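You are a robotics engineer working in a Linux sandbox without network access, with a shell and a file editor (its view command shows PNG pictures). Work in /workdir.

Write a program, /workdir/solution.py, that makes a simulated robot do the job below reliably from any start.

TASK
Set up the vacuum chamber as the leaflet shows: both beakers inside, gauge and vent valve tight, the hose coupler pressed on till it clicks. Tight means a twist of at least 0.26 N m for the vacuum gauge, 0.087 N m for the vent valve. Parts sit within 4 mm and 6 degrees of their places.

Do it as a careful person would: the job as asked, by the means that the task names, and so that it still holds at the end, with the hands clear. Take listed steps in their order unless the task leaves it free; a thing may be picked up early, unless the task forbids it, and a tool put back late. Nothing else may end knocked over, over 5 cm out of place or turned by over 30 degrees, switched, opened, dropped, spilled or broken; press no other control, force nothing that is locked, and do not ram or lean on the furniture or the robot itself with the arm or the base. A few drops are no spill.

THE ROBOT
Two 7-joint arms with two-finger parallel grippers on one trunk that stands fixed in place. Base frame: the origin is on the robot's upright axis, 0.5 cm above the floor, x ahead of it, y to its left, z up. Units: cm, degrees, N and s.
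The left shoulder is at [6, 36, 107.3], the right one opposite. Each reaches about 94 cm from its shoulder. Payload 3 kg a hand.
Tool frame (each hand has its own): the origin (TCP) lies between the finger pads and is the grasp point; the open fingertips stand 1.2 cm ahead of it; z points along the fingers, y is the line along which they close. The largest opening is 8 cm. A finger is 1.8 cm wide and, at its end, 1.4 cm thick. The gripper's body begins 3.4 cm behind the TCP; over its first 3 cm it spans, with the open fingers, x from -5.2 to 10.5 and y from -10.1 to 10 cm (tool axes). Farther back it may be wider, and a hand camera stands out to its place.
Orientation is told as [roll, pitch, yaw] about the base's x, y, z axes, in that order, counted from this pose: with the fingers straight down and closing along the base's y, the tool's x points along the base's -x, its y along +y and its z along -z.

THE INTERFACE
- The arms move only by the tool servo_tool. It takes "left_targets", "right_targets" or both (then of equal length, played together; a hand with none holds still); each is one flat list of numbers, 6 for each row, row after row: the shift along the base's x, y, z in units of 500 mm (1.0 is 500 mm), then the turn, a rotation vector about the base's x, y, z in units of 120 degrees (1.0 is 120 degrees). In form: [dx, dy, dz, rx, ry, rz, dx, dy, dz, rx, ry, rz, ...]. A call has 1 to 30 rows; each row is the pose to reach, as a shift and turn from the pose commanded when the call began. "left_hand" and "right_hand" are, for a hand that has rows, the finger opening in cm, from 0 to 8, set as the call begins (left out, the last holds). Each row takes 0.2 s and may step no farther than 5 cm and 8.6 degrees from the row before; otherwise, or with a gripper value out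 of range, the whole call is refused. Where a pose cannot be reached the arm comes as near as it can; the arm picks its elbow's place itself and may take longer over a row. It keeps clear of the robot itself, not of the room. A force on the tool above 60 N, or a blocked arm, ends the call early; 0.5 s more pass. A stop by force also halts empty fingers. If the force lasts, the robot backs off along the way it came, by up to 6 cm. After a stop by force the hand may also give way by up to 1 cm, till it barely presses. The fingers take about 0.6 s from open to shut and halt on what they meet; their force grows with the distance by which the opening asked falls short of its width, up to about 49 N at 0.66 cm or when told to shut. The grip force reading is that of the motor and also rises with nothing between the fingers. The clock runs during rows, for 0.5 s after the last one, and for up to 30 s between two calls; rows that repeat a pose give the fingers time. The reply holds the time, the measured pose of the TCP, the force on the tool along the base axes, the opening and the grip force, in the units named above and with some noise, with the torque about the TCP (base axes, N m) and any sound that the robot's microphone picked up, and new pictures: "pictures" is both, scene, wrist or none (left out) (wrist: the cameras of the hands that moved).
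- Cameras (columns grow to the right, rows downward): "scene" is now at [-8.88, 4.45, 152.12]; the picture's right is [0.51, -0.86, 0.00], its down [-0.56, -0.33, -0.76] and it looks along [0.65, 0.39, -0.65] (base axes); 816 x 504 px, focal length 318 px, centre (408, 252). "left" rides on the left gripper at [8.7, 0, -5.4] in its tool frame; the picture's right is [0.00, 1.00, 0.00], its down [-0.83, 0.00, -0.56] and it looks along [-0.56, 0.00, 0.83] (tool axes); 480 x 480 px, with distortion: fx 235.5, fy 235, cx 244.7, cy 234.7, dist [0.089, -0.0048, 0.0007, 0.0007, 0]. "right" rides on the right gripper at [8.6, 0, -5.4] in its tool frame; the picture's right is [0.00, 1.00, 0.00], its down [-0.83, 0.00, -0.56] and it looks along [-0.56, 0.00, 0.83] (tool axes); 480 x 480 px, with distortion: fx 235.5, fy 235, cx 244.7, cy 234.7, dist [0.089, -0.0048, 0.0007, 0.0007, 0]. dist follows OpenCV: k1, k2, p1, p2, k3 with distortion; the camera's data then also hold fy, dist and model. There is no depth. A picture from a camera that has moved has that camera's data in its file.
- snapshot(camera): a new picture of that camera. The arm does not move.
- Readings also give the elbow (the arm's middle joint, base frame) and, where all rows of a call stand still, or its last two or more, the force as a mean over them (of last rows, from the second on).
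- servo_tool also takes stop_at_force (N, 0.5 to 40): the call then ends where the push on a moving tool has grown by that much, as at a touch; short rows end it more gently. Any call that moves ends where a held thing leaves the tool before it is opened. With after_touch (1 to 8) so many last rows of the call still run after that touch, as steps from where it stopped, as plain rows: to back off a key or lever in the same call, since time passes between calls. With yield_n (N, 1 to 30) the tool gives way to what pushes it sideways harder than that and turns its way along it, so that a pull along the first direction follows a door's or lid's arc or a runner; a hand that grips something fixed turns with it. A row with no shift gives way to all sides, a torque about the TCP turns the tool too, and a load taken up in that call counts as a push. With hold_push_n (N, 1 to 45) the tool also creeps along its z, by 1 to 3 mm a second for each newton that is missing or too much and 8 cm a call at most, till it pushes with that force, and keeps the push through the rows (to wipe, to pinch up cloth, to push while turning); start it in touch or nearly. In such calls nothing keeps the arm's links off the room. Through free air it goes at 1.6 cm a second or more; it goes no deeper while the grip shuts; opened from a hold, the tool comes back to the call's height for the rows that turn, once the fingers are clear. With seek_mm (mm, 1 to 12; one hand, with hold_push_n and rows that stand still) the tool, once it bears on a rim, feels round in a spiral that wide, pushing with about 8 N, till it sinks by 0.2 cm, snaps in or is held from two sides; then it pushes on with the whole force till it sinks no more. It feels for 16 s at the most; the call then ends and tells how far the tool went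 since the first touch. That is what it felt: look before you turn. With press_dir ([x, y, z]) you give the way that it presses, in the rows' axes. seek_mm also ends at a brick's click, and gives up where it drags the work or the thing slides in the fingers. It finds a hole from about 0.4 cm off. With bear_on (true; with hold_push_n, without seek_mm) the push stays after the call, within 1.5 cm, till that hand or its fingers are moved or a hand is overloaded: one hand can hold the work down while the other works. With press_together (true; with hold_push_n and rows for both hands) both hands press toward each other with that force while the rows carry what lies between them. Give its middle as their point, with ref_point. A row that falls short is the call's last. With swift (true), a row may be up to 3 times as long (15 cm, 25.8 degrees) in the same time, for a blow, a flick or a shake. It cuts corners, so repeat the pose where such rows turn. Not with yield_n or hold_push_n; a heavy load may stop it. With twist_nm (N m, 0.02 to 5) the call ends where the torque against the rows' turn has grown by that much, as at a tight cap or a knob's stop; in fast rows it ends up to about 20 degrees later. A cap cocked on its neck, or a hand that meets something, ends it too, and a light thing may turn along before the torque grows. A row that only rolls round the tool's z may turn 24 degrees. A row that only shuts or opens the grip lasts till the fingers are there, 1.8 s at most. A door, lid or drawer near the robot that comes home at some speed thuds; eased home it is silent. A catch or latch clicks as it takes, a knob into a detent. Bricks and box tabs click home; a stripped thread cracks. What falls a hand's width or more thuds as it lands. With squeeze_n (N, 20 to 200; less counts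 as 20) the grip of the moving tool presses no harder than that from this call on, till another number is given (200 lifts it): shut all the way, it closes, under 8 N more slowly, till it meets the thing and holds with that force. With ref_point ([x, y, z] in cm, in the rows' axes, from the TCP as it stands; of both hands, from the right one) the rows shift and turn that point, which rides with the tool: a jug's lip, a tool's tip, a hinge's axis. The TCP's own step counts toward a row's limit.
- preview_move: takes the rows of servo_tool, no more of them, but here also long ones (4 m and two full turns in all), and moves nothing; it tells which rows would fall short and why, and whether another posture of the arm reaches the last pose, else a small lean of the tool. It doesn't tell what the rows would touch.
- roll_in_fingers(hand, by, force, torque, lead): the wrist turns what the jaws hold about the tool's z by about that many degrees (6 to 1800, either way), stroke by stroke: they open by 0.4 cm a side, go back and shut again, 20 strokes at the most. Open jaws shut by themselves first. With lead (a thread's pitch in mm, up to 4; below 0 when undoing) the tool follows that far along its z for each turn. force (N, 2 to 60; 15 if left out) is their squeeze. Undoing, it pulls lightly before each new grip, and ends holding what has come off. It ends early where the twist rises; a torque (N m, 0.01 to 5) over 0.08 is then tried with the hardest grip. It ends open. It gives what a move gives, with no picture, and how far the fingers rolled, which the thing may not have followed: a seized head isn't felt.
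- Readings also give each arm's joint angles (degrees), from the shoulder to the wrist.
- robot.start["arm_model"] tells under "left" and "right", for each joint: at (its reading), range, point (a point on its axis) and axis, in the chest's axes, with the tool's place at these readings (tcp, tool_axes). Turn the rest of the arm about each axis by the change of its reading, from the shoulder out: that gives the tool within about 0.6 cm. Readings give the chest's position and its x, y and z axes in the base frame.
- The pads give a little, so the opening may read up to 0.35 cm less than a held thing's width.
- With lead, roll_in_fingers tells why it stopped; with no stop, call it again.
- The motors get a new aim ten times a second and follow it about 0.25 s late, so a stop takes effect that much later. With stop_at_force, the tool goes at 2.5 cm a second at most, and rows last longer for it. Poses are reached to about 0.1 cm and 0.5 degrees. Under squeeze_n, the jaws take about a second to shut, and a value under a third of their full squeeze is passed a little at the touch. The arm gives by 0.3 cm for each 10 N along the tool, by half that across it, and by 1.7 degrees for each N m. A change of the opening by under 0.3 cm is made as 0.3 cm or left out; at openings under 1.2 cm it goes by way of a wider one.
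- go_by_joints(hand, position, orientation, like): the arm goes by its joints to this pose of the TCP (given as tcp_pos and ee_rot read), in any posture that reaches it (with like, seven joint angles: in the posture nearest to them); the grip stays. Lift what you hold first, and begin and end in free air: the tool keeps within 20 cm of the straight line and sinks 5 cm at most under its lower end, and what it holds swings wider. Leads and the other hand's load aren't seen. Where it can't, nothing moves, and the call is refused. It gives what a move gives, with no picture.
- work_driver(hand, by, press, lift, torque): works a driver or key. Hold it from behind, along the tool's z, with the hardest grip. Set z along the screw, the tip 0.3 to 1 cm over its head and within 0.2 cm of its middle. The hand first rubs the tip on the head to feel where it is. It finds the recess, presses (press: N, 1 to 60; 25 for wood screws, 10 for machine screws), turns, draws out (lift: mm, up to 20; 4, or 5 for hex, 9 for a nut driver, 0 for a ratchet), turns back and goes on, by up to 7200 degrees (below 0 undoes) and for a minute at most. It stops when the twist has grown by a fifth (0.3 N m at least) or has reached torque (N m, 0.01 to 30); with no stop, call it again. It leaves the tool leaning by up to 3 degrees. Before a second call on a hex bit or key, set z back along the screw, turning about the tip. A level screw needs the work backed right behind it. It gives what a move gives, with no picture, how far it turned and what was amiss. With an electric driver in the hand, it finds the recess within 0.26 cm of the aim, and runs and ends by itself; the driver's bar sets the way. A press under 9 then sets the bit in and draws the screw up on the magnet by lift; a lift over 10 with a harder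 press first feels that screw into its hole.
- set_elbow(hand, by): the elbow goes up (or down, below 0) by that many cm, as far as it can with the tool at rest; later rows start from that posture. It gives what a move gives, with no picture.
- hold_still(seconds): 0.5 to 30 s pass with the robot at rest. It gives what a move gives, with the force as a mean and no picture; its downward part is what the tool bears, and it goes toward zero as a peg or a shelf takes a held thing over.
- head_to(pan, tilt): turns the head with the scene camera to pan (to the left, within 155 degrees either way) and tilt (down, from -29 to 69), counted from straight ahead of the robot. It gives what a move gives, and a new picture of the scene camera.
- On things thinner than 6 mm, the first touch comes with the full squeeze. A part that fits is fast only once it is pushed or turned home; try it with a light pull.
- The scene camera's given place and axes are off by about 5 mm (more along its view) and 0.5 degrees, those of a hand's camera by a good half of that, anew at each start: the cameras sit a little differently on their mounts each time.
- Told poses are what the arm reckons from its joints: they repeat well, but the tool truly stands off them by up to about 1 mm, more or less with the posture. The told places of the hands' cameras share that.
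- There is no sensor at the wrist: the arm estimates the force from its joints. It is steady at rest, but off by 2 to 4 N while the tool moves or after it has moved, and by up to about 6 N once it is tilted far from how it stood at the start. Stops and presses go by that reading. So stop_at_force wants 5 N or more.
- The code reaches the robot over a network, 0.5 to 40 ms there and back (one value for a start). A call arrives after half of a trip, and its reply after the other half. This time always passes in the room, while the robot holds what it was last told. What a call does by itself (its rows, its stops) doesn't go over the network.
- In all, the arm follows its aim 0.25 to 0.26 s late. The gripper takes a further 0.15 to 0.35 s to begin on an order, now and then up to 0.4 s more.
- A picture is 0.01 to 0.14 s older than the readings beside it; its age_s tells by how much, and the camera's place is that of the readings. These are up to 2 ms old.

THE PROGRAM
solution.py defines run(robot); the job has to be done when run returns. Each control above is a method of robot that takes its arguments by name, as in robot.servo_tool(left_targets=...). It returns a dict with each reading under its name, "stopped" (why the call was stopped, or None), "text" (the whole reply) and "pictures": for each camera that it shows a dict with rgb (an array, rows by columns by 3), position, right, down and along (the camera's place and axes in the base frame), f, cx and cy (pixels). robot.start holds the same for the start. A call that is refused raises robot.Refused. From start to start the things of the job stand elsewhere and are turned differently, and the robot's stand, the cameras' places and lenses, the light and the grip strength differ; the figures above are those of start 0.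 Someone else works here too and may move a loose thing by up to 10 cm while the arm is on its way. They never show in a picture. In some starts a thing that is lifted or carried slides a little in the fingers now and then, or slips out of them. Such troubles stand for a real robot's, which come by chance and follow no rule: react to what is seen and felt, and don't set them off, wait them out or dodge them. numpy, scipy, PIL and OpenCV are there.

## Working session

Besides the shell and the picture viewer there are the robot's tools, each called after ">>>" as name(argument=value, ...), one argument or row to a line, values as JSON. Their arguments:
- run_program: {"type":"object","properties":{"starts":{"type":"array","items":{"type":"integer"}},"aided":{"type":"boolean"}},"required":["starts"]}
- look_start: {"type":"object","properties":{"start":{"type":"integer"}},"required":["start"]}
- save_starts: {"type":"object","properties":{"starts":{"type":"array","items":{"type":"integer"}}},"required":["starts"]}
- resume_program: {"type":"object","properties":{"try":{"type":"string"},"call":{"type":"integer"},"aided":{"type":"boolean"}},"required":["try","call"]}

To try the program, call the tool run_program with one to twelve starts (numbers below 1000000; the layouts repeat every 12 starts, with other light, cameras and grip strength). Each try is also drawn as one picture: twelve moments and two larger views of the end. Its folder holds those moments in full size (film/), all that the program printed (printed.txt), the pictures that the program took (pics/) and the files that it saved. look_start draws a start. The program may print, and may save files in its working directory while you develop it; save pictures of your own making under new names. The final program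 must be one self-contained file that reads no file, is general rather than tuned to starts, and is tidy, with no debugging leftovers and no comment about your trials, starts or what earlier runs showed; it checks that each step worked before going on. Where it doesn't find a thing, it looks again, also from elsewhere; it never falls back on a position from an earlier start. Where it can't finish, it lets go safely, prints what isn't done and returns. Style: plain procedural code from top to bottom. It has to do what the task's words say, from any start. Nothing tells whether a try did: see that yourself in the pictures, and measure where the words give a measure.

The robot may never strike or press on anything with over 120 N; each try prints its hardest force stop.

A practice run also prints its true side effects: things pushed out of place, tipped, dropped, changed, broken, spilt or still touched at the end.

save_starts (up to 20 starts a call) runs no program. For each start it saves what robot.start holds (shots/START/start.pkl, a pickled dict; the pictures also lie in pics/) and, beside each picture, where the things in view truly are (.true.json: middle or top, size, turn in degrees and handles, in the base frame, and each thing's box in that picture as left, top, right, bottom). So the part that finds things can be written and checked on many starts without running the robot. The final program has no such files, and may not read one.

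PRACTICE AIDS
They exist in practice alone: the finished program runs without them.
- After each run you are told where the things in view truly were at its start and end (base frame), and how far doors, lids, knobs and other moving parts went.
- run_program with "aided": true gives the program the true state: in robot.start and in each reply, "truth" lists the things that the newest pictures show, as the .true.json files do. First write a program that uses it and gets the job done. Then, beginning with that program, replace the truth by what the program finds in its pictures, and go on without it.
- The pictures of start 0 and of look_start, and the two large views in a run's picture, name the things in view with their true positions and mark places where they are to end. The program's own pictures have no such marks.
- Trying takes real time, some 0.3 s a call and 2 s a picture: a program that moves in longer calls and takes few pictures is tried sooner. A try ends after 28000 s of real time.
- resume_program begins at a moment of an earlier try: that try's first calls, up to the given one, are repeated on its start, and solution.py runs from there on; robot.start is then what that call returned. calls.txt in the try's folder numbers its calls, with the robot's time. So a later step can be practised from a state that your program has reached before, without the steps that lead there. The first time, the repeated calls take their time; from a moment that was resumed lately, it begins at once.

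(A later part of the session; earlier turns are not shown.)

```bash
cd /workdir/dev; cat sol/c_vision.py
```

```text
# ---------------------------------------------------------------- measuring in pictures

ON_SUPPORT = np.array([1, 1, 0.02, 0.2, 0.2, 15])
ANY_HEIGHT = np.array([1, 1, 1, 0.2, 0.2, 15])
ANY_POSE = np.array([1, 1, 1, 6, 6, 15])
CELL = 0.33
TABLE_AREA = np.array([[42, -72], [102, 90]])


def camera(view):
    """A picture's eye and axes, corrected for how the camera sits on its mount."""
    error = world['mount'][view['hand']]
    axes = np.array([view['right'], view['down'], view['along']]).T
    return view['position'] + axes @ error[:3], axes @ rot(error[3:])


def project(view, points):
    eye, axes = camera(view)
    local = (points - eye) @ axes
    depth = np.maximum(local[..., 2], 0.01)
    x, y = np.clip(local[..., 0] / depth, -2, 2), np.clip(local[..., 1] / depth, -2, 2)
    k1, k2, p1, p2 = view.get('dist', np.zeros(4))[:4]
    r2 = x * x + y * y
    gain = 1 + r2 * (k1 + k2 * r2)
    u = x * gain + 2 * p1 * x * y + p2 * (r2 + 2 * x * x)
    v = y * gain + 2 * p2 * x * y + p1 * (r2 + 2 * y * y)
    return np.stack([u * view['f'] + view['cx'], v * view.get('fy', view['f']) + view['cy']], -1)


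def make_view(picture, hand, p, R, gap):
    """A picture together with the mask of its pixels that the gripper leaves free."""
    view = dict(picture, hand=hand, p=p, R=R, gap=gap, image=cv2.GaussianBlur(picture['rgb'].astype(np.float32), (0, 0), 0.6))
    free = np.pad(np.ones(np.subtract(picture['rgb'].shape[:2], 2), np.uint8), 1)
    sections = [(1.0, (-0.1, 1.1), 1.2), (1.1, (-0.1, 1.9), -1.0), (1.4, (0.3, 3.5), -3.6)]
    solids = [[(x, side * (gap / 2 + y), z) for width, across, z in sections[i:i + 2] for x in (-width, width) for y in across]
              for side in (-1, 1) for i in (0, 1)]
    solids.append([(x, y, -3.3) for x in (-9, 2.5) for y in (-8, 0, 8)])
    for corners in solids:
        pixels = np.round(project(view, p + np.array(corners) @ R.T)).astype(np.int32)
        cv2.fillConvexPoly(free, cv2.convexHull(pixels), 0)
    view['free'] = cv2.erode(free, np.ones((7, 7), np.uint8))
    return view


def in_sight(view, pixels):
    columns, rows = np.moveaxis(np.clip(np.round(pixels), 0, np.subtract(view['free'].shape[::-1], 1)).astype(int), -1, 0)
    return view['free'][rows, columns] > 0


def outline_in(view, part):
    """A part's outline in the base frame, as the picture should show it."""
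    eye = (camera(view)[0] - part['p']) @ part['R'] / world['scale']
    points, along, inward, colour, seen = SHAPES[part['kind']]['outline'](eye)
    R = part['R'].T
    return part['p'] + world['scale'] * points @ R, along @ R, inward @ R, colour, seen


def unhidden(view, part, others):
    """Which points of a part's outline no other part covers."""
    points = outline_in(view, part)[0]
    sight = camera(view)[0] - points
    sight /= length(sight)[:, None]
    clear = np.ones(len(points), bool)
    for other in others:
        if apart(other['p'], part['p']) < 28:
            offsets = body(other, see_through=False)[None] - points[:, None]
            ahead = np.einsum('ijk,ik->ij', offsets, sight)
            clear &= ~np.any((ahead > 1.3) & (length(offsets) ** 2 - ahead ** 2 < 0.7 ** 2), 1)
    return clear


def find_edges(view, part, clear, reach):
    """Seeks the picture's edges within `reach` pixels across the outline.

    Gives the points, their pixel shift per cm of movement, the shifts that are wanted and their weights.
    """
    points, along, inward, colour, seen = outline_in(view, part)
    nudged = project(view, points + 0.01 * np.stack(np.broadcast_arrays(0 * points, along, inward, X, Y, Z)))
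    pixels, moved = nudged[0], (nudged[1:] - nudged[0]) / 0.01
    use = seen & clear & in_sight(view, pixels) & (length(moved[0]) > 0.5)
    if use.sum() < 5:
        return None
    points, colour, pixels, moved = points[use], colour[use], pixels[use], moved[:, use]
    tangent = moved[0] / length(moved[0])[:, None]
    normal = tangent[:, ::-1] * [1, -1]
    normal *= np.where(np.sum(normal * moved[1], 1) < 0, -1, 1)[:, None]
    offsets = np.arange(-reach - 1, reach + 1.01, 0.5)
    profile = 0
    for aside in (-1.2, 0, 1.2):
        grid = (pixels[:, None] + offsets[:, None] * normal[:, None] + aside * tangent[:, None]).astype(np.float32)
        profile = profile + cv2.remap(view['image'], grid[..., 0], grid[..., 1], cv2.INTER_CUBIC,
                                      borderMode=cv2.BORDER_REPLICATE) / 3
    slope = profile[:, 2:] - profile[:, :-2]
    slope = np.where(colour.any(1)[:, None], np.sum(slope * colour[:, None], 2), length(slope))
    before, peak, after, offsets = slope[:, :-2], slope[:, 1:-1], slope[:, 2:], offsets[2:-2]
    merit = np.where((peak >= before) & (peak > after), peak, 0) * np.exp(-(offsets / reach) ** 2)
    best = np.arange(len(points)), np.argmax(merit, 1)
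    bend = np.minimum(before[best] - 2 * peak[best] + after[best], -1e-6)
    weight = np.clip((peak[best] - 2) / 10, 0, 1) * (merit[best] > 0)
    shift = np.where(weight > 0, offsets[best[1]] + 0.25 * (before[best] - after[best]) / bend, 0)
    return points, np.sum(moved[2:] * normal, 2).T, shift, weight


def fit(parts, views, slack=ON_SUPPORT, reaches=(6, 4, 3, 2), frame=None, calibrate=False):
    """Moves the parts till their outlines lie on the pictures' edges.

    slack tells how far they may shift along and turn about the axes of the pose `frame`, or upright axes at their
    foot. With calibrate, the cameras' mounts and the parts' scale are fitted too. Each part is given `match`, the
    share of its outline that was found.
    """
    frames = [frame or (part['p'], LEVEL) for part in parts]
    shared = np.array([0.3, 0.3, 0.3, 0.4, 0.4, 0.4] * 2 + [0.03]) * (1 if calibrate else 1e-6)
    prior = np.concatenate([slack] * len(parts) + [shared]) ** -2.0
    first = 6 * len(parts)
    pairs = [(i, view, unhidden(view, part, [o for name, o in world['parts'].items() if name != part['name']]))
             for i, part in enumerate(parts) for view in views]
    total = np.zeros(len(prior))
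    for reach in reaches:
        rows = []
        for i, view, clear in pairs:
            edges = find_edges(view, parts[i], clear, reach)
            if edges is None:
                continue
            points, gain, shift, weight = edges
            eye, axes = camera(view)
            (pivot, turned), mount = frames[i], first + 6 * HANDS.index(view['hand'])
            jacobian = np.zeros((len(points), len(prior)))
            jacobian[:, 6 * i:6 * i + 6] = np.hstack([gain @ turned, np.radians(np.cross(points - pivot, gain)) @ turned])
            jacobian[:, mount:mount + 6] = -np.hstack([gain @ axes, np.radians(np.cross(points - eye, gain)) @ axes])
            jacobian[:, -1] = np.sum((points - parts[i]['p']) * gain, 1)
            rows.append((jacobian, shift, weight, np.full(len(points), i)))
        if not rows:
            for part in parts:
                part['match'] = 0.0
            return
        jacobian, shift, weight, owner = join(*rows)
        step = np.zeros(len(prior))
        for softness in (0.6, 0.4, 0.25, 0.25):
            trust = weight / (1 + ((shift - jacobian @ step) / (softness * reach)) ** 2) ** 2
            step = np.linalg.solve(jacobian.T @ (jacobian * trust[:, None]) + np.diag(prior),
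                                   jacobian.T @ (trust * shift) - prior * total)
        total += step
        for part, (pivot, turned), change in zip(parts, frames, step[:first].reshape(-1, 6)):
            turn = rot(turned @ change[3:])
            part['p'], part['R'] = pivot + turn @ (part['p'] - pivot) + turned @ change[:3], turn @ part['R']
        for hand, change in zip(HANDS, step[first:-1].reshape(2, 6)):
            world['mount'][hand] += change
        world['scale'] *= 1 + step[-1]
    found = (np.abs(shift - jacobian @ step) < 1) * np.minimum(1, 3 * weight)
    for i, part in enumerate(parts):
        part['match'] = found[owner == i].sum() / (np.sum(owner == i) + 6)


# ---------------------------------------------------------------- finding parts

def hues(pixels):
    """Log lightness, warmth and greenness."""
    return np.log(10 + np.maximum(pixels, 0)) @ np.array([[1 / 3, 1, -0.5], [1 / 3, 0, 1], [1 / 3, -1, -0.5]], np.float32)


def finger_grey(view):
    points = np.array([(1.0, side * (view['gap'] / 2 + y), z) for side in (-1, 1) for y, z in ((1.2, -1.6), (1.5, -2.2), (1.8, -2.6))])
    columns, rows = np.round(project(view, view['p'] + points @ view['R'].T)).astype(int).T
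    return hues(view['image'][rows, columns])


def map_places(area, height):
    x, y = np.meshgrid(*[np.arange(low, high, CELL) for low, high in area.T], indexing='ij')
    return np.stack([x, y, np.full(x.shape, height)], -1)


def colour_map(views, places, colour):
    """How well each place has the colour, merged from the pictures that show it."""
    likeness, weights = np.zeros(places.shape[:2]), np.full(places.shape[:2], 0.01)
    for view in views:
        pixels = project(view, places).astype(np.float32)
        sight = camera(view)[0] - places
        weight = in_sight(view, pixels) * (sight[..., 2] / length(sight)) ** 3
        hue = hues(cv2.remap(view['image'], pixels[..., 0], pixels[..., 1], cv2.INTER_LINEAR)) - world['grey'][view['hand']]
        likeness += weight / (1 + length((hue - colour[0]) / colour[1]) ** 2 / 4) ** 3
        weights += weight
    return (likeness / weights).astype(np.float32)


def patch_kernel(points, radius):
    """Weighs a patch of a map against a band around it."""
    span = int((length(points[:, :2]).max() + radius + 1.6) / CELL)
    cells = np.stack(np.mgrid[-span:span + 1, -span:span + 1], -1) * CELL
    outside = cKDTree(points[:, :2]).query(cells)[0] - radius
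    patch, band = outside < 0, (outside > 0.25) & (outside < min(0.6 + radius, 1.5))
    return (patch / patch.sum() - 0.7 * band / band.sum()).astype(np.float32)


def likely_poses(kind, R0, height, views, area, count=3):
    """The poses at `height`, turned from R0 about the upright, in which the part's paint agrees best with the pictures."""
    yaws = np.arange(0, 360, 15)
    scores = 1.0
    for points, radius, colour in SHAPES[kind]['paint']:
        points = world['scale'] * np.array(points) @ R0.T
        likeness = colour_map(views, map_places(area, height + points[:, 2].mean()), COLOURS[colour])
        contrast = [cv2.filter2D(likeness, -1, patch_kernel(points @ rot(yaw * Z).T, radius)) for yaw in yaws]
        scores = scores * np.maximum(contrast, 0.01)
    places, best, turn = map_places(area, height), scores.max(0), scores.argmax(0)
    poses, least = [], 0.15 * best.max()
    for _ in range(count):
        cell = np.unravel_index(np.argmax(best), best.shape)
        if best[cell] > least:
            poses.append((places[cell], rot(yaws[turn[cell]] * Z) @ R0, best[cell] ** (1 / len(SHAPES[kind]['paint']))))
        best[apart(places, places[cell]) < 3] = 0
    return poses


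def best_views(views, p, count=4):
    views = [view for view in views if in_sight(view, project(view, p))]
    return sorted(views, key=lambda view: length(view['position'] - p) + apart(view['position'], p))[:count]


def find(name, views, area, slack=ON_SUPPORT, rests=None):
    """The pose of the named part within `area` that best explains the pictures, as a new part, or None."""
    kind = name.split()[-1]
    twins = [middle(o) for other, o in world['parts'].items() if o['kind'] == kind and other != name]
    best, best_merit = None, 0.0
    for R0, height in rests or SHAPES[kind]['rests']:
        for p, R, paint in likely_poses(kind, R0, world['table'] + height * world['scale'], views, area):
            for spin in SHAPES[kind].get('spins', [0]):
                trial = dict(name=name, kind=kind, p=p, R=R @ rot(spin * Z))
                fit([trial], best_views(views, middle(trial)), slack)
                if trial['match'] * paint > best_merit and all(apart(middle(trial), twin) > 4 for twin in twins):
                    best, best_merit = trial, trial['match'] * paint
    return best


def map_table(views):
    """The table's outline, and points of the hose where it runs between the parts."""
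    places = map_places(TABLE_AREA, world['table'])
    between_parts = np.array([middle(part) for part in world['parts'].values()]).mean(0) + circle(0 * Z, 1, 40) * steps(3, 15)[:, None, None]
    between_parts[..., 2] = world['table']
    samples = []
    for view in views:
        pixels = project(view, between_parts)
        columns, rows = pixels[in_sight(view, pixels)].astype(int).T
        samples.append(hues(view['image'][rows, columns]) - world['grey'][view['hand']])
    samples = np.concatenate(samples)
    colour = np.median(samples[np.abs(samples[:, 1] - 0.03) > 0.08], 0), (0.6, 0.13, 0.06)
    bare = cv2.morphologyEx((colour_map(views, places, colour) > 0.5).astype(np.uint8), cv2.MORPH_OPEN, np.ones((7, 7), np.uint8))
    patches = [c for c in cv2.findContours(bare, cv2.RETR_EXTERNAL, cv2.CHAIN_APPROX_SIMPLE)[0]]
    columns, rows = cv2.convexHull(max(patches, key=cv2.contourArea))[:, 0].T
    world['edge'] = places[rows, columns, :2].astype(np.float32)

    coupler = world['parts']['coupler']
    start, hose = coupler['p'] + coupler['R'] @ (2.2 * Y + 3.07 * Z), []
    direction = coupler['R'][:, 1]
    for _ in range(12):
        turns = [(turn, sag) for turn in range(-24, 25, 8) for sag in (-0.8, -0.4, 0, 0.2)]
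        ends = np.array([start + 2 * rot(turn * Z) @ direction + sag * Z for turn, sag in turns])
        ends[:, 2] = np.maximum(ends[:, 2], world['table'] + 0.4)
        stretches = np.linspace(start, ends, 5)[1:]
        best = np.argmax(colour_map(views, stretches, COLOURS['white']).mean(0) - 0.002 * np.abs(turns).sum(1))
        hose.append(stretches[:, best])
        start, direction = ends[best], rot(turns[best][0] * Z) @ direction
    world['hose'] = np.concatenate(hose)


def inside_table(p):
    """How far a place lies within the table's edge."""
    return cv2.pointPolygonTest(world['edge'], (float(p[0]), float(p[1])), True)
```

```bash
cd /workdir/dev; cat sol/d_arms.py sol/e_plan.py
```

```text
# ---------------------------------------------------------------- moving the arms

DOWN = np.diag([-1.0, 1.0, -1.0])
SHOULDER = {hand: np.array([6, 36 * SIDE[hand], 107.3]) for hand in HANDS}
YAW_RANGE = 152


def tool_axes(yaw, lean=0.0):
    """The camera looks toward `yaw`; the fingers lean the same way by `lean` and close level."""
    return rot(lean * heading(yaw - 90)) @ rot(yaw * Z) @ DOWN


def middle_yaw(hand, p):
    """The yaw at which the last joint is in the middle of its range."""
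    return bearing(p - SHOULDER[hand]) - 45 * SIDE[hand]


def swing_and_yaw(hand, p, R):
    swing = angle_between(R[:, 2], -Z) * heading(bearing(R[:, 2]) - 90)
    centre = middle_yaw(hand, p)
    return swing, centre + wrap(bearing(-(rot(-swing) @ R)[:, 0]) - centre)


def between(hand, start, end, step=4.5, turn=7.5):
    """The poses of a straight move that turns the way the last joint allows."""
    (swing0, yaw0), (swing1, yaw1) = swing_and_yaw(hand, *start), swing_and_yaw(hand, *end)
    count = int(max(length(end[0] - start[0]) / step, (length(swing1 - swing0) + abs(yaw1 - yaw0)) / turn)) + 1
    return [(start[0] + t * (end[0] - start[0]), rot(swing0 + t * (swing1 - swing0)) @ tool_axes(yaw0 + t * (yaw1 - yaw0)))
            for t in np.arange(1, count + 1) / count]


def reading(hand, name):
    return np.array(world['reply'][f'{hand}_{name}'], float)


def measured(hand):
    return reading(hand, 'tcp_pos'), Rotation.from_euler('xyz', reading(hand, 'ee_rot'), degrees=True).as_matrix() @ DOWN


def rows_for(hand, poses):
    p0, R0 = world['aim'][hand]
    return [float(value) for p, R in poses for value in (*(p - p0) / 50, *rotvec(R @ R0.T) / 120)]


def play(hand, poses, opening=None, **options):
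    """One call of servo_tool. Tells whether a touch or twist that was asked for ended it."""
    start = world['aim'][hand]
    if opening is not None:
        options[hand + '_hand'] = float(opening)
    reply = world['reply'] = world['robot'].servo_tool(**{hand + '_targets': rows_for(hand, poses)}, **options)
    stopped, (p, R) = reply['stopped'] or '', measured(hand)
    fell_short = 'out of reach' in reply['text']
    if 'lies on the row' in stopped:
        way = unit(poses[-1][0] - start[0])
        world['aim'][hand] = start[0] + (p - start[0]) @ way * way, poses[-1][1]
    else:
        world['aim'][hand] = (p, R) if stopped or fell_short else poses[-1]
    if world['load']:
        name, hold = world['load']
        world['parts'][name]['p'], world['parts'][name]['R'] = compose((p, R), hold)
    if 'left the tool' in stopped:
        world['load'] = None
    if stopped and 'asked' not in stopped:
        raise Setback(stopped)
    if fell_short and not stopped and (length(p - poses[-1][0]) > 1.5 or length(rotvec(R @ poses[-1][1].T)) > 5):
        raise Setback('a pose was out of reach')
    return bool(stopped)


def move(hand, p, R=None, step=4.5, turn=7.5, **options):
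    poses = between(hand, world['aim'][hand], (p, world['aim'][hand][1] if R is None else R), step, turn)
    count = min(30, int(150 / turn))
    return any(play(hand, poses[i:i + count], **options) for i in range(0, len(poses), count))


def shift(hand, by, **options):
    return move(hand, world['aim'][hand][0] + by, **options)


def stay(hand, rows=2, **options):
    play(hand, [world['aim'][hand]] * rows, **options)


def correct(hand, p, R, **options):
    """Shifts the aim so that the tool, sagging as it does now, comes to a nearby pose."""
    (aim_p, aim_R), (now_p, now_R) = world['aim'][hand], measured(hand)
    return move(hand, aim_p + p - now_p, R @ now_R.T @ aim_R, **options)


def picture(hand):
    stay(hand, pictures='wrist')
    return make_view(world['reply']['pictures'][hand], hand, *measured(hand), float(reading(hand, 'finger_gap')))


def hand_boxes(gap):
    """Fingers, palm, camera and wrist as boxes in the tool frame: their low and high corners."""
    fingers = [sorted([(-width, side * gap / 2, back), (width, side * (gap / 2 + thick), front)], key=lambda c: c[1])
               for side in (-1, 1) for width, thick, back, front in ((0.9, 1.45, -1, 1.2), (1.1, 2.0, -2.2, -1), (1.2, 2.6, -3.4, -2.2))]
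    boxes = np.array(fingers + [[(-3, -10.2, -10), (3, 10.2, -3.4)], [(0, -2.6, -9), (10.5, 2.6, -3.6)], [(-5.2, -5.2, -24), (5.2, 5.2, -5)]])
    return boxes.min(1), boxes.max(1)


def hand_corners(gap=8.0):
    low, high = hand_boxes(gap)
    return np.concatenate([np.where([i & 1, i & 2, i & 4], high, low) for i in range(8)])


def obstacles(*left_out):
    """Points of everything on the table but the named parts."""
    points = [body(part) for name, part in world['parts'].items() if name not in left_out]
    return np.concatenate(points + ([] if 'coupler' in left_out else [world['hose']]))


def route(hand, start, end, load=None):
    """The corners of a way that rises, passes over everything and comes down. load: a name and its hold."""
    points = hand_corners()
    if load:
        p, R = load[1]
        points = np.concatenate([points, body(dict(world['parts'][load[0]], p=p, R=R))])
    hang = max(-(points @ R[2]).min() for _, R in [start] + between(hand, start, end, 100, 20))
    height = max(obstacles(*(load or ())[:1])[:, 2].max() + 3 + hang, min(start[0][2], end[0][2]))
    return [(at_height(start[0], max(height, start[0][2])), start[1]), (at_height(end[0], max(height, end[0][2])), end[1]), end]


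def travel(hand, p, R, opening=None):
    rise, across, _ = route(hand, world['aim'][hand], (p, R), world['load'])
    poses = between(hand, world['aim'][hand], rise, 2.5) + between(hand, rise, across, 3.5 if world['load'] else 4.5)
    for i in range(0, len(poses), 20):
        play(hand, poses[i:i + 20], opening)
    if across[0][2] - p[2] > 0.05 and move(hand, p, R, step=1.0, stop_at_force=15):
        raise Setback('the hand met something on its way down')


def park(hand):
    if apart(world['aim'][hand][0], SHOULDER[hand] + (34, 12 * SIDE[hand], 0)) > 1:
        travel(hand, SHOULDER[hand] + (34, 12 * SIDE[hand], 4), tool_axes(0))


def use(hand):
    """Gives the table to one hand."""
    park(HANDS[1 - HANDS.index(hand)])
    world['hand'] = hand


# ---------------------------------------------------------------- choosing grasps and places

ALL_ROUND = np.arange(0, 360, 15)

# Where the fingers take a part: height on its axis, width, yaws against its x axis, distance of a wall from the axis.
UPRIGHT_GRIPS = {
    'pot': [(9.0, 0.45, ALL_ROUND, 8.42)],
    'carrier': [(8.3, 1.8, ALL_ROUND, 0)],
    'beaker': [(7.2, 5.15, ALL_ROUND, 0)],
    'gasket': [(1.45, 1.5, ALL_ROUND, 8.55)],
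    'lid': [(3.2, 2.4, (0, 180), 0)],
    'gauge': [(6.0, 2.2, (0, 180), 0)],
    'valve': [(4.4, 3.0, ALL_ROUND, 0)],
    'coupler': [(3.4, 2.1, (70, 90, 110, 250, 270, 290), 0)],
}
# For a part on its side: height on its axis, width, and whether it can be set into its place from this grip.
LYING_GRIPS = {
    'beaker': [(6.6, 5.05, True)],
    'gauge': [(4.8, 5.0, True), (1.4, 1.7, False)],
    'valve': [(4.0, 3.0, True), (1.6, 1.5, False)],
    'coupler': [(1.2, 2.1, False)],
}
SQUEEZE = {'carrier': 40, 'beaker': 25, 'gasket': 40}


def wrist_of(hand, p, R):
    """With the elbow up: the wrist's centre, its distance from the shoulder, its bend and its roll."""
    upper, fore, tool = 32.66, 39.28, R[:, 2]
    flange = p - 20.7 * tool
    forearm = heading(bearing(flange - SHOULDER[hand]))
    for _ in range(4):
        wrist = flange - 8.8 * unit(forearm - forearm @ tool * tool)
        stretch, out = length(wrist - SHOULDER[hand]), unit(wrist - SHOULDER[hand])
        up = unit(Z - out[2] * out)
        slope = np.arccos(np.clip((fore ** 2 + stretch ** 2 - upper ** 2) / (2 * fore * stretch), -1, 1)) + np.radians(12.1)
        forearm, under = np.cos(slope) * out - np.sin(slope) * up, -np.sin(slope) * out - np.cos(slope) * up
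    return wrist, stretch, angle_between(forearm, tool), angle_between(tool - tool @ forearm * forearm, under)


def posture_cost(hand, p, R):
    """0 for an easy pose, more near the arm's limits, infinite beyond them."""
    _, stretch, bend, roll = wrist_of(hand, p, R)
    twist = abs(swing_and_yaw(hand, p, R)[1] - middle_yaw(hand, p))
    if stretch > 71.2 or bend < 12 or roll > 125 or twist > YAW_RANGE:
        return np.inf
    return max(stretch - 67, 0) / 3 + max(30 - bend, 0) / 10 + max(roll - 80, 0) / 30 + (twist / YAW_RANGE) ** 4


def clearance(hand, p, R, gap, points):
    """The least distance of the hand and the wrist from the points and the table."""
    low, high = hand_boxes(gap)
    wrist = wrist_of(hand, p, R)[0]
    local = (points[length(points - p) < 24] - p) @ R
    outside = length(np.maximum(np.maximum(low - local[:, None], local[:, None] - high), 0))
    above = (p + hand_corners(gap) @ R.T)[:, 2] - world['table']
    fingertips = hand_corners(gap)[:, 2] > -1.1
    return min(outside.min(initial=9), length(points - wrist).min() - 7.5, wrist[2] - world['table'] - 8,
               above[~fingertips].min(), 9 if above.min() > 0.1 else 0)


def spot_cost(hand, p, R, gap, points):
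    """How awkward it is to come down on a pose from above."""
    cost = max(posture_cost(hand, p, R), posture_cost(hand, at_height(p, max(p[2] + 8, points[:, 2].max() + 8)), R))
    if np.isinf(cost):
        return cost
    room = clearance(hand, p, R, gap, points)
    corners = p + hand_corners(gap) @ R.T
    beyond = max(corners[:, 0].max() - 92, 0) + max(corners[:, 1].max() - world['edge'][:, 1].max(), 0)
    return np.inf if room < 0.15 else cost + 0.8 / room + beyond / 2


def grasps(part):
    """The tool poses that take a part, as (p, R, width, lean, good for placing)."""
    scale, axis = world['scale'], part['R'][:, 2]
    if abs(axis[2]) > 0.7:
        for height, width, yaws, wall in UPRIGHT_GRIPS[part['kind']]:
            for yaw in bearing(part['R'][:, 0]) + np.array(yaws):
                for side in (-1, 1) if wall else (0,):
                    p = part['p'] + scale * (height * axis + side * wall * unit(np.cross(axis, heading(yaw))))
                    for lean in (0, -12, 12, -22, 22, -35, 35):
                        yield p, tool_axes(yaw, lean), scale * width, lean, True
    else:
        for height, width, good in LYING_GRIPS.get(part['kind'], []):
            for yaw in (bearing(axis), bearing(-axis)):
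                for lean in (0, -20, 20, -35, -45, -52, -60):
                    p = part['p'] + scale * height * axis
                    lowest = world['table'] + 0.25 + 1.2 * np.cos(np.radians(lean)) + 0.9 * np.sin(np.radians(abs(lean)))
                    yield at_height(p, max(p[2], lowest)), tool_axes(yaw, lean), scale * width, lean, good


def picks(part, hands):
    """The ways to take a part, cheapest first."""
    points, found = obstacles(part['name']), []
    for p, R, width, lean, good in grasps(part):
        for hand in hands:
            costs = [(spot_cost(hand, p, R, min(width + spare, 8), points) + 1 / spare, min(width + spare, 8)) for spare in (2.2, 1.0)]
            cost, opening = min(costs)
            if np.isfinite(cost):
                upright = abs(part['R'][2, 2]) > 0.7
                found.append(dict(hand=hand, grasp=(p, R), width=width, opening=opening, lean=lean, good=good,
                                  cost=cost + abs(lean) / (15 if upright else 60) + (not good)))
    return sorted(found, key=lambda pick: pick['cost'])


def in_reach(hand, poses):
    rows = []
    for start, end in zip([world['aim'][hand]] + poses, poses):
        rows += between(hand, start, end, 30, 60)
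    try:
        return 'fall short' not in world['robot'].preview_move(**{hand + '_targets': rows_for(hand, rows[:30])})['text']
    except world['robot'].Refused:
        return False


def transfers(name, goals, hands=HANDS, final=True):
    """The cheapest ways to bring a part to one of the goals, which are (p, R, cost)."""
    part, points, plans = world['parts'][name], obstacles(name), []
    for pick in picks(part, hands):
        hold = relative(pose_of(part), pick['grasp'])
        for p, R, extra in goals:
            bound = plans[11]['total'] if len(plans) > 11 else np.inf
            release = compose((p, R), hold)
            if pick['cost'] + extra >= bound or release[1][2, 2] > -0.55 or (final and not pick['good']):
                continue
            cost = spot_cost(pick['hand'], *release, min(pick['width'] + 1.0, 8), points)
            if np.isfinite(cost):
                turn = length(rotvec(release[1] @ pick['grasp'][1].T))
                plans.append(dict(pick, name=name, goal=(p, R), release=release, total=pick['cost'] + extra + cost + turn / 360))
                plans.sort(key=lambda plan: plan['total'])
    return plans[:12]


def first_in_reach(plans):
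    """The first plan that the arm can follow from where it is."""
    for plan in plans:
        hand, grasp = plan['hand'], plan['grasp']
        load = plan['name'], relative(grasp, pose_of(world['parts'][plan['name']]))
        carry = [plan['release']] if plan['name'] == 'pot' else route(hand, grasp, plan['release'], load)
        if in_reach(hand, route(hand, world['aim'][hand], grasp)[1:] + carry):
            return plan
    return None


def footprint(part):
    points = body(part)
    return apart(points, points.mean(0)).max()


def table_spots(part, spacing):
    """Places on the table, with the room that the part would have there, and a tree of what is in the way."""
    others = cKDTree(obstacles(part['name'], *(world['installed'] if part['name'] == 'pot' else ()))[:, :2])
    x, y = np.meshgrid(np.arange(50, 86, spacing), np.arange(-60, 66, spacing))
    places = np.stack([x.ravel(), y.ravel(), np.full(x.size, world['table'])], 1)
    room = np.minimum(others.query(places[:, :2])[0], [inside_table(p) - 1 for p in places]) - footprint(part)
    return places[room > 1], room[room > 1], others


def resting_goals(part, R0, height, away_from=None):
    """Free places on the table where the part, in this rest, is easy to take again."""
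    places, room, _ = table_spots(part, 2.0)
    reach = np.min([apart(places, SHOULDER[hand]) for hand in HANDS], 0)
    costs = 6 / np.minimum(room, 12) + np.maximum(reach - 66, 0) / 4 + apart(places, part['p']) / 60
    if away_from is not None:
        costs += np.maximum(26 - apart(places, away_from), 0)
    goals, points, upright = [], obstacles(part['name']), R0[2, 2] > 0.7
    for _ in range(min(4, len(places))):
        i = np.argmin(costs)
        for yaw in ALL_ROUND[::2]:
            trial = dict(part, p=0 * Z, R=rot(yaw * Z) @ R0)
            trial['p'] = at_height(places[i] - middle(trial), world['table'] + height * world['scale'])
            again = 0 if upright else min(spot_cost(hand, p, R, min(width + 2, 8), points) for p, R, width, lean, good in grasps(trial)
                                          for hand in HANDS if lean == -52 and good and R[:, 2] @ trial['R'][:, 2] < 0)
            goals.append((trial['p'], trial['R'], costs[i] + 2 * again))
        costs[apart(places, places[i]) < 8] += 10
    return [goal for goal in goals if np.isfinite(goal[2])]


def pot_cost(places):
    """How awkward places are for the work on the pot, which both arms have to reach from above."""
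    left, right = (apart(places, SHOULDER[hand]) for hand in HANDS)
    return np.maximum(left - 73, 0) + np.maximum(right - 75, 0) / 3


def pot_goals():
    """Better places to which the pot can be slid in a straight line."""
    pot = world['parts']['pot']
    places, room, others = table_spots(pot, 1.0)
    costs = pot_cost(places) + 4 / np.minimum(room, 6) + apart(places, pot['p']) / 20
    for t in np.linspace(0.15, 0.9, 12):
        passing = others.query((pot['p'] + t * (places - pot['p']))[:, :2])[0] - footprint(pot)
        costs[passing < 0.8] = np.inf
    order = [i for i in np.argsort(costs)[:12] if np.isfinite(costs[i]) and pot_cost(places[i]) < pot_cost(pot['p']) - 1]
    return [(at_height(places[i], pot['p'][2]), pot['R'], costs[i]) for i in order]
```

```bash
cd /workdir/dev; cat sol/f_steps.py
```

```text
# ---------------------------------------------------------------- looking

PART_NAMES = ('gasket', 'carrier', 'pot', 'holder', 'lid', 'first beaker', 'second beaker', 'coupler', 'gauge', 'valve')
FOUND = 0.42
# For the left hand, mirrored for the right: x, y from the middle of its half, distance, yaw, lean.
SURVEY = ((70, 26, 42, 20, -18), (72, 0, 34, 0, 15), (66, -4, 30, 75, -5), (70, 4, 42, 0, -18),
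          (66, -4, 30, -85, -5), (68, -2, 32, -160, -30), (70, -18, 42, -20, -18))


def look_along(hand, target, distance, yaw, lean):
    """A picture with the target in its middle; from nearer the shoulder where the arm needs that."""
    R = tool_axes(yaw, lean)
    p = target - R @ (np.array([8.7, 0, -5.4]) + distance * np.array([-0.56, 0, 0.83]))
    return look_from(hand, p, R)


def look_from(hand, p, R):
    p = at_height(p, route(hand, (p, R), (p, R), world['load'])[1][0][2])
    while wrist_of(hand, p, R)[1] > 70:
        p = p - heading(bearing(p - SHOULDER[hand]))
    travel(hand, p, R, None if world['load'] else 8)
    return picture(hand)


def survey(hands, poses=SURVEY, aside=0.0):
    views = []
    for hand in hands:
        use(hand)
        for x, y, distance, yaw, lean in poses:
            target = np.array([x + aside / 2, 7 + SIDE[hand] * (25 + y + aside), world['table']])
            views.append(look_along(hand, target, distance, SIDE[hand] * yaw, lean))
    return views


def explore():
    """Finds all parts and the table, and calibrates the hand cameras on them."""
    parts, views = world['parts'], []
    for aside in (0, 7, -7):
        views += survey(HANDS, SURVEY, aside)
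        world['grey'] = {hand: np.median([finger_grey(v) for v in views if v['hand'] == hand], (0, 1)) for hand in HANDS}
        for name in PART_NAMES:
            if name not in parts:
                found = find(name, views, TABLE_AREA, ANY_HEIGHT if name in PART_NAMES[:2] else ANY_HEIGHT * (1, 1, 0.2, 1, 1, 1))
                parts.update({name: found} if found else {})
            if parts and name in ('carrier', 'lid', 'valve'):
                fit(list(parts.values()), views, ANY_HEIGHT, (6, 4, 3, 2), calibrate=True)
                world['table'] = np.median([part['p'][2] for name, part in parts.items() if name in PART_NAMES[:5]] or [world['table']])
        for name in list(parts):
            found = find(name, views, TABLE_AREA)
            if found and found['match'] > FOUND:
                parts[name] = found
            else:
                del parts[name]
        if len(parts) == len(PART_NAMES):
            map_table(views)
            return
    raise Unfinished('not found: ' + ', '.join(name for name in PART_NAMES if name not in parts))


def look_at(hand, part, higher=0.0):
    """Two pictures of a part from above."""
    if not world['load']:
        use(hand)
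    p = at_height(middle(part), body(part)[:, 2].max() + 9 + footprint(part) + higher)
    out = bearing(p - SHOULDER[hand])
    turn = 55 if apart(p, SHOULDER[hand]) < 82 else 30
    yaws = sorted((out - turn, out + turn), key=lambda yaw: abs(yaw - swing_and_yaw(hand, *world['aim'][hand])[1]))
    return [look_from(hand, p, tool_axes(yaw, -higher)) for yaw in yaws]


def refit(name, views, slack=ON_SUPPORT):
    """Measures a part that should be about where it was. Tells whether it is."""
    trial = dict(world['parts'][name])
    fit([trial], views, slack, (8, 6, 4, 3, 2))
    if trial['match'] > FOUND:
        world['parts'][name] = trial
    return trial['match'] > FOUND


def around(p, radius):
    return np.array([p[:2] - radius, p[:2] + radius])


def search(name, views, area):
    """Seeks a part in the pictures. The pot and what is installed in it move together."""
    parts = world['parts']
    stacked = name == 'pot' or name in world['installed']
    found = find(name, views, area, rests=[(LEVEL, (parts[name]['p'][2] - world['table']) / world['scale'])] if stacked else None)
    if not found or found['match'] < FOUND + 0.08:
        return False
    for other in ['pot'] + world['installed'] if stacked else []:
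        if other != name:
            parts[other]['p'] = parts[other]['p'] + at_height(found['p'] - parts[name]['p'], 0)
    parts[name] = found
    return True


def locate(name, hand, slack=ON_SUPPORT):
    """Measures a part from close by; where it has gone, seeks it nearby and then all over the table."""
    parts = world['parts']
    for _ in range(3):
        views = look_at(hand, parts[name])
        if refit(name, views, slack):
            return views
        near = around(middle(parts[name]), 20)
        if search(name, views, near) or search(name, views + look_at(hand, parts[name], 16), near):
            pass
        elif world['load']:
            raise Setback(f'the {name} is not where it was')
        elif not search(name, survey(HANDS), TABLE_AREA):
            break
        if not world['load'] and apart(parts[name]['p'], SHOULDER[hand]) > 85:
            hand = nearer_hand(parts[name]['p'])
        slack = ON_SUPPORT
    raise Unfinished(f'the {name} was not found')


def nearer_hand(p):
    return min(HANDS, key=lambda hand: apart(p, SHOULDER[hand]))


def check_neighbours(name, views):
    """Notices loose parts beside the named one that no longer stand where they did."""
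    parts = world['parts']
    for other in list(parts):
        centre = middle(parts[other])
        if (other != name and other not in world['installed'] and (other != 'pot' or 'gasket' not in world['installed'])
                and apart(centre, middle(parts[name])) < 16 + footprint(parts[other]) and len(best_views(views, centre)) > 1):
            trial = dict(parts[other])
            fit([trial], views)
            if trial['match'] < FOUND / 2:
                search(other, views, around(centre, 13))


def measure_load(view):
    """Finds how the part now sits in the fingers."""
    name, tool = world['load'][0], (view['p'], view['R'])
    best = dict(world['parts'][name])
    fit([best], [view], np.array([0.05, 0.03, 0.05, 0.5, 0.7, 0.5]), (5, 4, 3, 2), tool)
    if best['match'] < 0.7:
        firm = best['match']
        for drop in (0, 0.4, 0.8, 1.3):
            for pitch in (0, -6, 6, -14, 14, -25, 25):
                turn, trial = rot(pitch * tool[1][:, 1]), dict(world['parts'][name])
                trial['p'], trial['R'] = tool[0] + turn @ (trial['p'] - tool[0]) - drop * Z, turn @ trial['R']
                fit([trial], [view], np.array([0.3, 0.03, 0.3, 2, 4, 2]), (12, 8, 5, 3, 2), tool)
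                if trial['match'] > max(best['match'], firm + 0.1):
                    best = trial
    if best['match'] < 0.3:
        raise Setback(f'the {name} does not sit in the fingers as it should')
    world['parts'][name] = best
    world['load'] = name, relative(tool, pose_of(best))


# ---------------------------------------------------------------- taking and setting down

def take(plan, views):
    """Closes the fingers on a part, after a last look from just above it."""
    hand, name, parts = plan['hand'], plan['name'], world['parts']
    before = dict(parts[name])
    p, R = plan['grasp']
    use(hand)
    travel(hand, at_height(p, max(p[2] + 4, body(before)[:, 2].max() + 3)), R, plan['opening'])
    view, trial = picture(hand), dict(before)
    fit([trial], [view], np.array([0.5, 0.5, 0.02, 0.2, 0.2, 3]), (10, 6, 4, 2))
    if trial['match'] < 0.3 or length(middle(trial) - middle(before)) > 0.5:
        raise Setback(f'the {name} has moved')
    refit(name, views + [view], np.array([0.3, 0.3, 0.05, 0.3, 0.3, 3]))
    p, R = compose(pose_of(parts[name]), relative(pose_of(before), plan['grasp']))
    p[2] = max(p[2], plan['grasp'][0][2] - 0.05)
    if correct(hand, p, R, step=0.4, stop_at_force=10):
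        raise Setback(f'the fingers met something beside the {name}')
    stay(hand, 8, opening=0, squeeze_n=SQUEEZE.get(before['kind'], 200))
    if not -0.55 < reading(hand, 'finger_gap') - plan['width'] < 0.3 or reading(hand, 'finger_gap') < 0.1:
        stay(hand, 4, opening=plan['opening'])
        raise Setback(f'the fingers did not close on the {name}')
    world['load'] = name, relative(measured(hand), pose_of(parts[name]))


def let_go(hand):
    world['load'] = None
    stay(hand, 5, opening=min(reading(hand, 'finger_gap') + 1.1, 8))
    shift(hand, 4 * Z, step=1.0)


def bring_to(hand, p, R, **options):
    """Moves the held part to a nearby pose."""
    return correct(hand, *compose((p, R), relative(world['load'][1], (0 * Z, LEVEL))), **options)


def lower(hand, p, R, tolerance, feel=0.0):
    """Lowers the held part till it is borne, trying beside its place where it lands too high. Tells whether it is down."""
    part = world['parts'][world['load'][0]]
    ahead, across = heading(bearing(world['aim'][hand][1][:, 1]) + 90), heading(bearing(world['aim'][hand][1][:, 1]))
    pattern = [(0, 0), (1, 0), (-1, 0), (0, 1), (0, -1), (2, 0), (-2, 0), (1, 1), (-1, -1), (1, -1), (-1, 1), (3, 0), (-3, 0)]
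    for a, b in pattern if feel else pattern[:1]:
        place = p + feel * (a * ahead + b * across)
        bring_to(hand, at_height(place, part['p'][2]), R, step=0.5)
        if part['p'][2] - p[2] < 2.5 or not shift(hand, (p[2] + 2 - part['p'][2]) * Z, step=0.5, stop_at_force=9):
            shift(hand, (p[2] - 0.9 - part['p'][2]) * Z, step=0.15, stop_at_force=7)
        if part['p'][2] - p[2] < tolerance + 0.5:
            move(hand, at_height(world['aim'][hand][0], measured(hand)[0][2] - 0.25), step=0.2)
        if part['p'][2] - p[2] < tolerance:
            return True
        shift(hand, 1.2 * Z, step=0.5)
    return False


def carry(plan, base=None):
    """Carries the held part over its goal. Gives the goal, measured anew where it belongs to a base."""
    hand, name, parts = plan['hand'], plan['name'], world['parts']
    p, R = plan['goal']
    shift(hand, 2 * Z, step=0.5)
    below = obstacles(name)
    below = below[apart(below, p) < footprint(parts[name]) + 1.5]
    hover = max(below[:, 2].max(initial=0) - p[2], 0.5) + 1.5
    tool_p, tool_R = plan['release']
    if base:
        offset = relative(pose_of(parts[base]), (p, R))
        aside = (2 + 1.1 * footprint(parts[name])) * unit(tool_R[:, 1] * np.sign(tool_R[:, 1] @ (SHOULDER[hand] - tool_p)))
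        views = [look_from(hand, tool_p + aside + (hover + 3) * Z, tool_R)]
        measure_load(views[0])
        if not refit(base, views, np.array([1, 1, 0.02, 0.2, 0.2, 2])):
            views = locate(base, hand)
        p, R = compose(pose_of(parts[base]), offset)
    travel(hand, *compose((p + hover * Z, R), relative(world['load'][1], (0 * Z, LEVEL))))
    view = picture(hand)
    measure_load(view)
    if base:
        refit(base, views + [view], np.array([0.3, 0.3, 0.05, 0.2, 0.2, 2]))
        p, R = compose(pose_of(parts[base]), offset)
    bring_to(hand, p + hover * Z, R, step=0.5, turn=4)
    return p, R


def put_aside(name, views, hands=HANDS, away_from=None):
    """Moves a part to a free place of the table, upright if it can stand."""
    part = world['parts'][name]
    for R0, height in SHAPES[part['kind']].get('asides', SHAPES[part['kind']]['rests']):
        plan = first_in_reach(transfers(name, resting_goals(part, R0, height, away_from), hands, final=False))
        if plan:
            take(plan, views)
            lower(plan['hand'], *carry(plan), 0.5)
            let_go(plan['hand'])
            return
    raise Setback(f'there is no way to take the {name}')


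def recover():
    """After a setback: sets down what the hand still holds, and raises the hand."""
    hand = world['hand']
    for _ in range(3):
        try:
            if world['load'] and world['load'][0] != 'pot':
                part = world['parts'][world['load'][0]]
                places, room, _ = table_spots(part, 2.0)
                costs = 6 / np.minimum(room, 12) + np.maximum(apart(places, SHOULDER[hand]) - 70, 0) + apart(places, part['p']) / 30
                p, R = measured(hand)
                p = at_height(p + places[np.argmin(costs)] - middle(part), p[2] + world['table'] - body(part)[:, 2].min())
                travel(hand, p + 4 * Z, R)
                shift(hand, -5 * Z, step=0.3, stop_at_force=8)
            let_go(hand)
            return
        except Setback:
            continue


def attempts(step, *arguments, tries=8):
    """Repeats a step till it tells that its work is done."""
    reason = 'it did not come right'
    for _ in range(tries):
        try:
            if step(*arguments):
                return
        except Setback as setback:
            reason = str(setback)
            print('Trying again:', reason)
            recover()
    raise Unfinished(reason)


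# ---------------------------------------------------------------- the steps of the job

# For each kind of part: what it goes on, the places there, how high it may stand over them, the step when feeling for them.
SEATS = {
    'carrier': ('pot', [POT_FLOOR * Z], 0.4, 0.25),
    'beaker': ('carrier', [SOCKET_FLOOR * Z + side * SOCKET * X for side in (-1, 1)], 0.45, 0.2),
    'gasket': ('pot', [(POT_RIM - GASKET_SKIRT) * Z], 0.4, 0.15),
    'lid': ('gasket', [GASKET_SKIRT * Z], 0.3, 0.2),
    'gauge': ('lid', [(BAR_TOP - 0.55) * Z], 0.3, 0.12),
    'valve': ('lid', [(BAR_TOP - 0.65) * Z - PORT_SPACING * X], 0.3, 0.12),
    'coupler': ('lid', [NIPPLE_FOOT * Z + PORT_SPACING * X], 0.6, 0.12),
}


def free_seats(name):
    parts, kind = world['parts'], world['parts'][name]['kind']
    base, offsets = SEATS[kind][:2]
    seats = [parts[base]['p'] + world['scale'] * parts[base]['R'] @ offset for offset in offsets]
    twins = [parts[other]['p'] for other in world['installed'] if parts[other]['kind'] == kind and other != name]
    return [seat for seat in seats if all(apart(seat, twin) > 3 for twin in twins)]


def seat_goals(name):
    """The lid's bar goes in line with the beakers, its nipple to the right; the coupler's barb keeps toward the pump."""
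    parts, kind = world['parts'], world['parts'][name]['kind']
    if kind == 'carrier':
        spins = [(-90, 0), (90, 0)]
    elif kind == 'lid':
        spins = [(wrap(bearing(parts['first beaker']['p'] - parts['second beaker']['p']) + 90, 180) - 90, 0)]
    elif kind == 'coupler':
        spins = [(world['barb'] + turn, abs(turn + 20) / 60) for turn in range(-75, 31, 15)]
    else:
        spins = [(spin, 0) for spin in ALL_ROUND]
    return [(seat, rot(spin * Z), cost) for seat in free_seats(name) for spin, cost in spins]


def seated(name):
    part = world['parts'][name]
    fitting = part['kind'] in ('gauge', 'valve')
    errors = [(apart(part['p'], seat), part['p'][2] - seat[2]) for seat in free_seats(name)]
    sideways, above = min(errors)
    return (sideways < (0.6 if part['kind'] == 'beaker' else 0.35) and -0.8 < above < 0.35
            and angle_between(part['R'][:, 2], Z) < (10 if fitting else 5 if part['kind'] in ('beaker', 'coupler') else 2))


def slide_pot():
    """Slides the pot to where the arms reach it better, if there is such a place."""
    parts, riders = world['parts'], list(world['installed'])
    if not pot_goals():
        return True
    views = locate('pot', nearer_hand(parts['pot']['p']))
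    check_neighbours('pot', views)
    plan = first_in_reach(transfers('pot', pot_goals()))
    if not plan:
        return True
    take(plan, views)
    start = parts['pot']['p']
    try:
        if shift(plan['hand'], plan['goal'][0] - start + 0.1 * Z, step=0.5, stop_at_force=30):
            raise Setback('the pot met something')
    finally:
        parts['pot']['p'], parts['pot']['R'] = at_height(parts['pot']['p'], start[2]), LEVEL
        for name in riders:
            parts[name]['p'] = parts[name]['p'] + parts['pot']['p'] - start
    let_go(plan['hand'])
    views = locate('pot', plan['hand'])
    for name in riders:
        refit(name, views)
    return True


def press_home(hand):
    """Pushes the coupler straight down, ever harder, till it clicks."""
    free = reading(hand, 'ft_force') * (1, 1, 0)
    for _ in range(24):
        force = reading(hand, 'ft_force')
        if force[2] > 50:
            break
        shift(hand, 0.008 * (force - free) * (1, 1, 0) - (0.4 if force[2] < 35 else 0.15) * Z, step=0.15)
        if any(sound in world['reply']['text'] for sound in ('snap', 'click')):
            world['clicked'] = True
            break
    move(hand, *measured(hand), step=0.4)


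def place_part(name):
    """One round of bringing a part to its place. Tells whether it is there."""
    parts, kind = world['parts'], world['parts'][name]['kind']
    base, _, tolerance, feel = SEATS[kind]
    likely = transfers(name, seat_goals(name)) or picks(parts[name], HANDS)
    views = locate(name, likely[0]['hand'] if likely else nearer_hand(parts[name]['p']), ANY_POSE if parts[name].get('set') else ON_SUPPORT)
    if seated(name) and (kind != 'coupler' or world['clicked']):
        return True
    check_neighbours(name, views)
    plan = first_in_reach(transfers(name, seat_goals(name)))
    if not plan:
        put_aside(name, views)
        return False
    take(plan, views)
    hand = plan['hand']
    if not lower(hand, *carry(plan, base), tolerance, feel):
        raise Setback(f'the {name} did not go into its place')
    if kind == 'coupler':
        press_home(hand)
    let_go(hand)
    parts[name]['set'] = True
    views = locate(name, hand, ANY_POSE)
    if kind not in ('gasket', 'lid'):
        refit(base, views)
    return seated(name) and (kind != 'coupler' or world['clicked'])


def twist_tight(hand, torque):
    """Turns on in small steps. Tells whether the twist rises to `torque`, as it does at the seat."""
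    p, R = world['aim'][hand]
    move(hand, p - 0.5 * Z, step=0.3)
    for turn in np.arange(1, 9) * 1.5:
        move(hand, p - 0.5 * Z, rot(-turn * Z) @ R)
        twist = reading(hand, 'ft_torque')[2]
        if twist > torque or (turn > 4 and twist < 0.2):
            break
    move(hand, p, measured(hand)[1], step=0.3)
    return twist > torque


def screw_in(name, torque):
    """Screws the fitting that stands in its port tight, stroke by stroke. Tells whether it is."""
    parts = world['parts']
    hand = nearer_hand(parts[name]['p'])
    views = locate(name, hand, ANY_POSE)
    refit('lid', views)
    if not seated(name):
        return False
    part, lid = parts[name], parts['lid']
    height, width = UPRIGHT_GRIPS[name][0][:2]
    p = at_height(free_seats(name)[0], part['p'][2] + height * world['scale'])
    centre = middle_yaw(hand, p)
    if name == 'gauge':
        flats, sweep, opening = bearing(part['R'][:, 0]), 180, 6.4
    else:
        flats, sweep, opening = bearing(lid['R'][:, 0]) + 50, 100, width + 0.8
    turned = 0.0
    while turned < 5 * 360:
        start = centre + 50 + wrap(flats - centre - 50, 180)
        if turned == 0:
            travel(hand, p + 4 * Z, tool_axes(start), opening)
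            if move(hand, p, step=0.4, stop_at_force=10):
                raise Setback(f'the fingers met something beside the {name}')
        else:
            move(hand, p, tool_axes(start))
        stay(hand, 8, opening=0, squeeze_n=200)
        if abs(reading(hand, 'finger_gap') - width * world['scale']) > 0.5:
            raise Setback(f'the fingers did not close on the {name}')
        p = at_height((p + measured(hand)[0]) / 2, p[2])
        move(hand, p - 0.3 * Z, step=0.3)
        yaw, tight = start, False
        while yaw > start - sweep + 2 and not tight:
            stopped = move(hand, p - 0.3 * Z, tool_axes(max(start - sweep, yaw - 85)), turn=3, twist_nm=0.35)
            tight = (stopped or reading(hand, 'ft_torque')[2] > 0.3) and twist_tight(hand, torque)
            yaw = centre + wrap(bearing(-measured(hand)[1][:, 0]) - centre)
        turned += start - yaw
        p = p - (start - yaw) / 360 * 0.11 * Z
        move(hand, p, measured(hand)[1], step=0.3)
        stay(hand, 5, opening=opening)
        if name == 'gauge':
            flats = yaw
        if tight:
            break
    shift(hand, 4 * Z, step=1.0)
    part['p'], part['R'] = at_height(p, p[2] - height * world['scale']), rot((bearing(part['R'][:, 0]) - turned) * Z)
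    views = locate(name, hand, ANY_POSE)
    refit('lid', views)
    return tight and seated(name)


def fit_fitting(name, torque):
    return (seated(name) or place_part(name)) and screw_in(name, torque)


JOB = (('carrier', None), ('first beaker', None), ('second beaker', None), ('gasket', None), ('lid', None),
       ('gauge', 0.6), ('valve', 0.4), ('coupler', None))


def run(robot):
    world.update(robot=robot, reply=robot.start, parts={}, installed=[], load=None, hand='left', clicked=False,
                 table=74.0, scale=1.0, mount={hand: np.zeros(6) for hand in HANDS}, hose=np.array([[90.0, 0, 88]]))
    world['aim'] = {hand: measured(hand) for hand in HANDS}
    try:
        explore()
        world['barb'] = bearing(world['parts']['coupler']['R'][:, 0])
        for name, torque in JOB:
            if name == 'gasket' or (name in ('carrier', 'first beaker', 'second beaker')
                                    and apart(world['parts']['pot']['p'], SHOULDER['left']) > 76):
                attempts(slide_pot)
            if torque:
                attempts(fit_fitting, name, torque)
            else:
                attempts(place_part, name)
            world['installed'].append(name)
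        print('The chamber is set up.')
    except (Unfinished, Setback) as trouble:
        print(f'Stopped: {trouble}. Not done:', ', '.join(name for name, _ in JOB if name not in world['installed']))
        recover()
    for hand in HANDS:
        park(hand)
```

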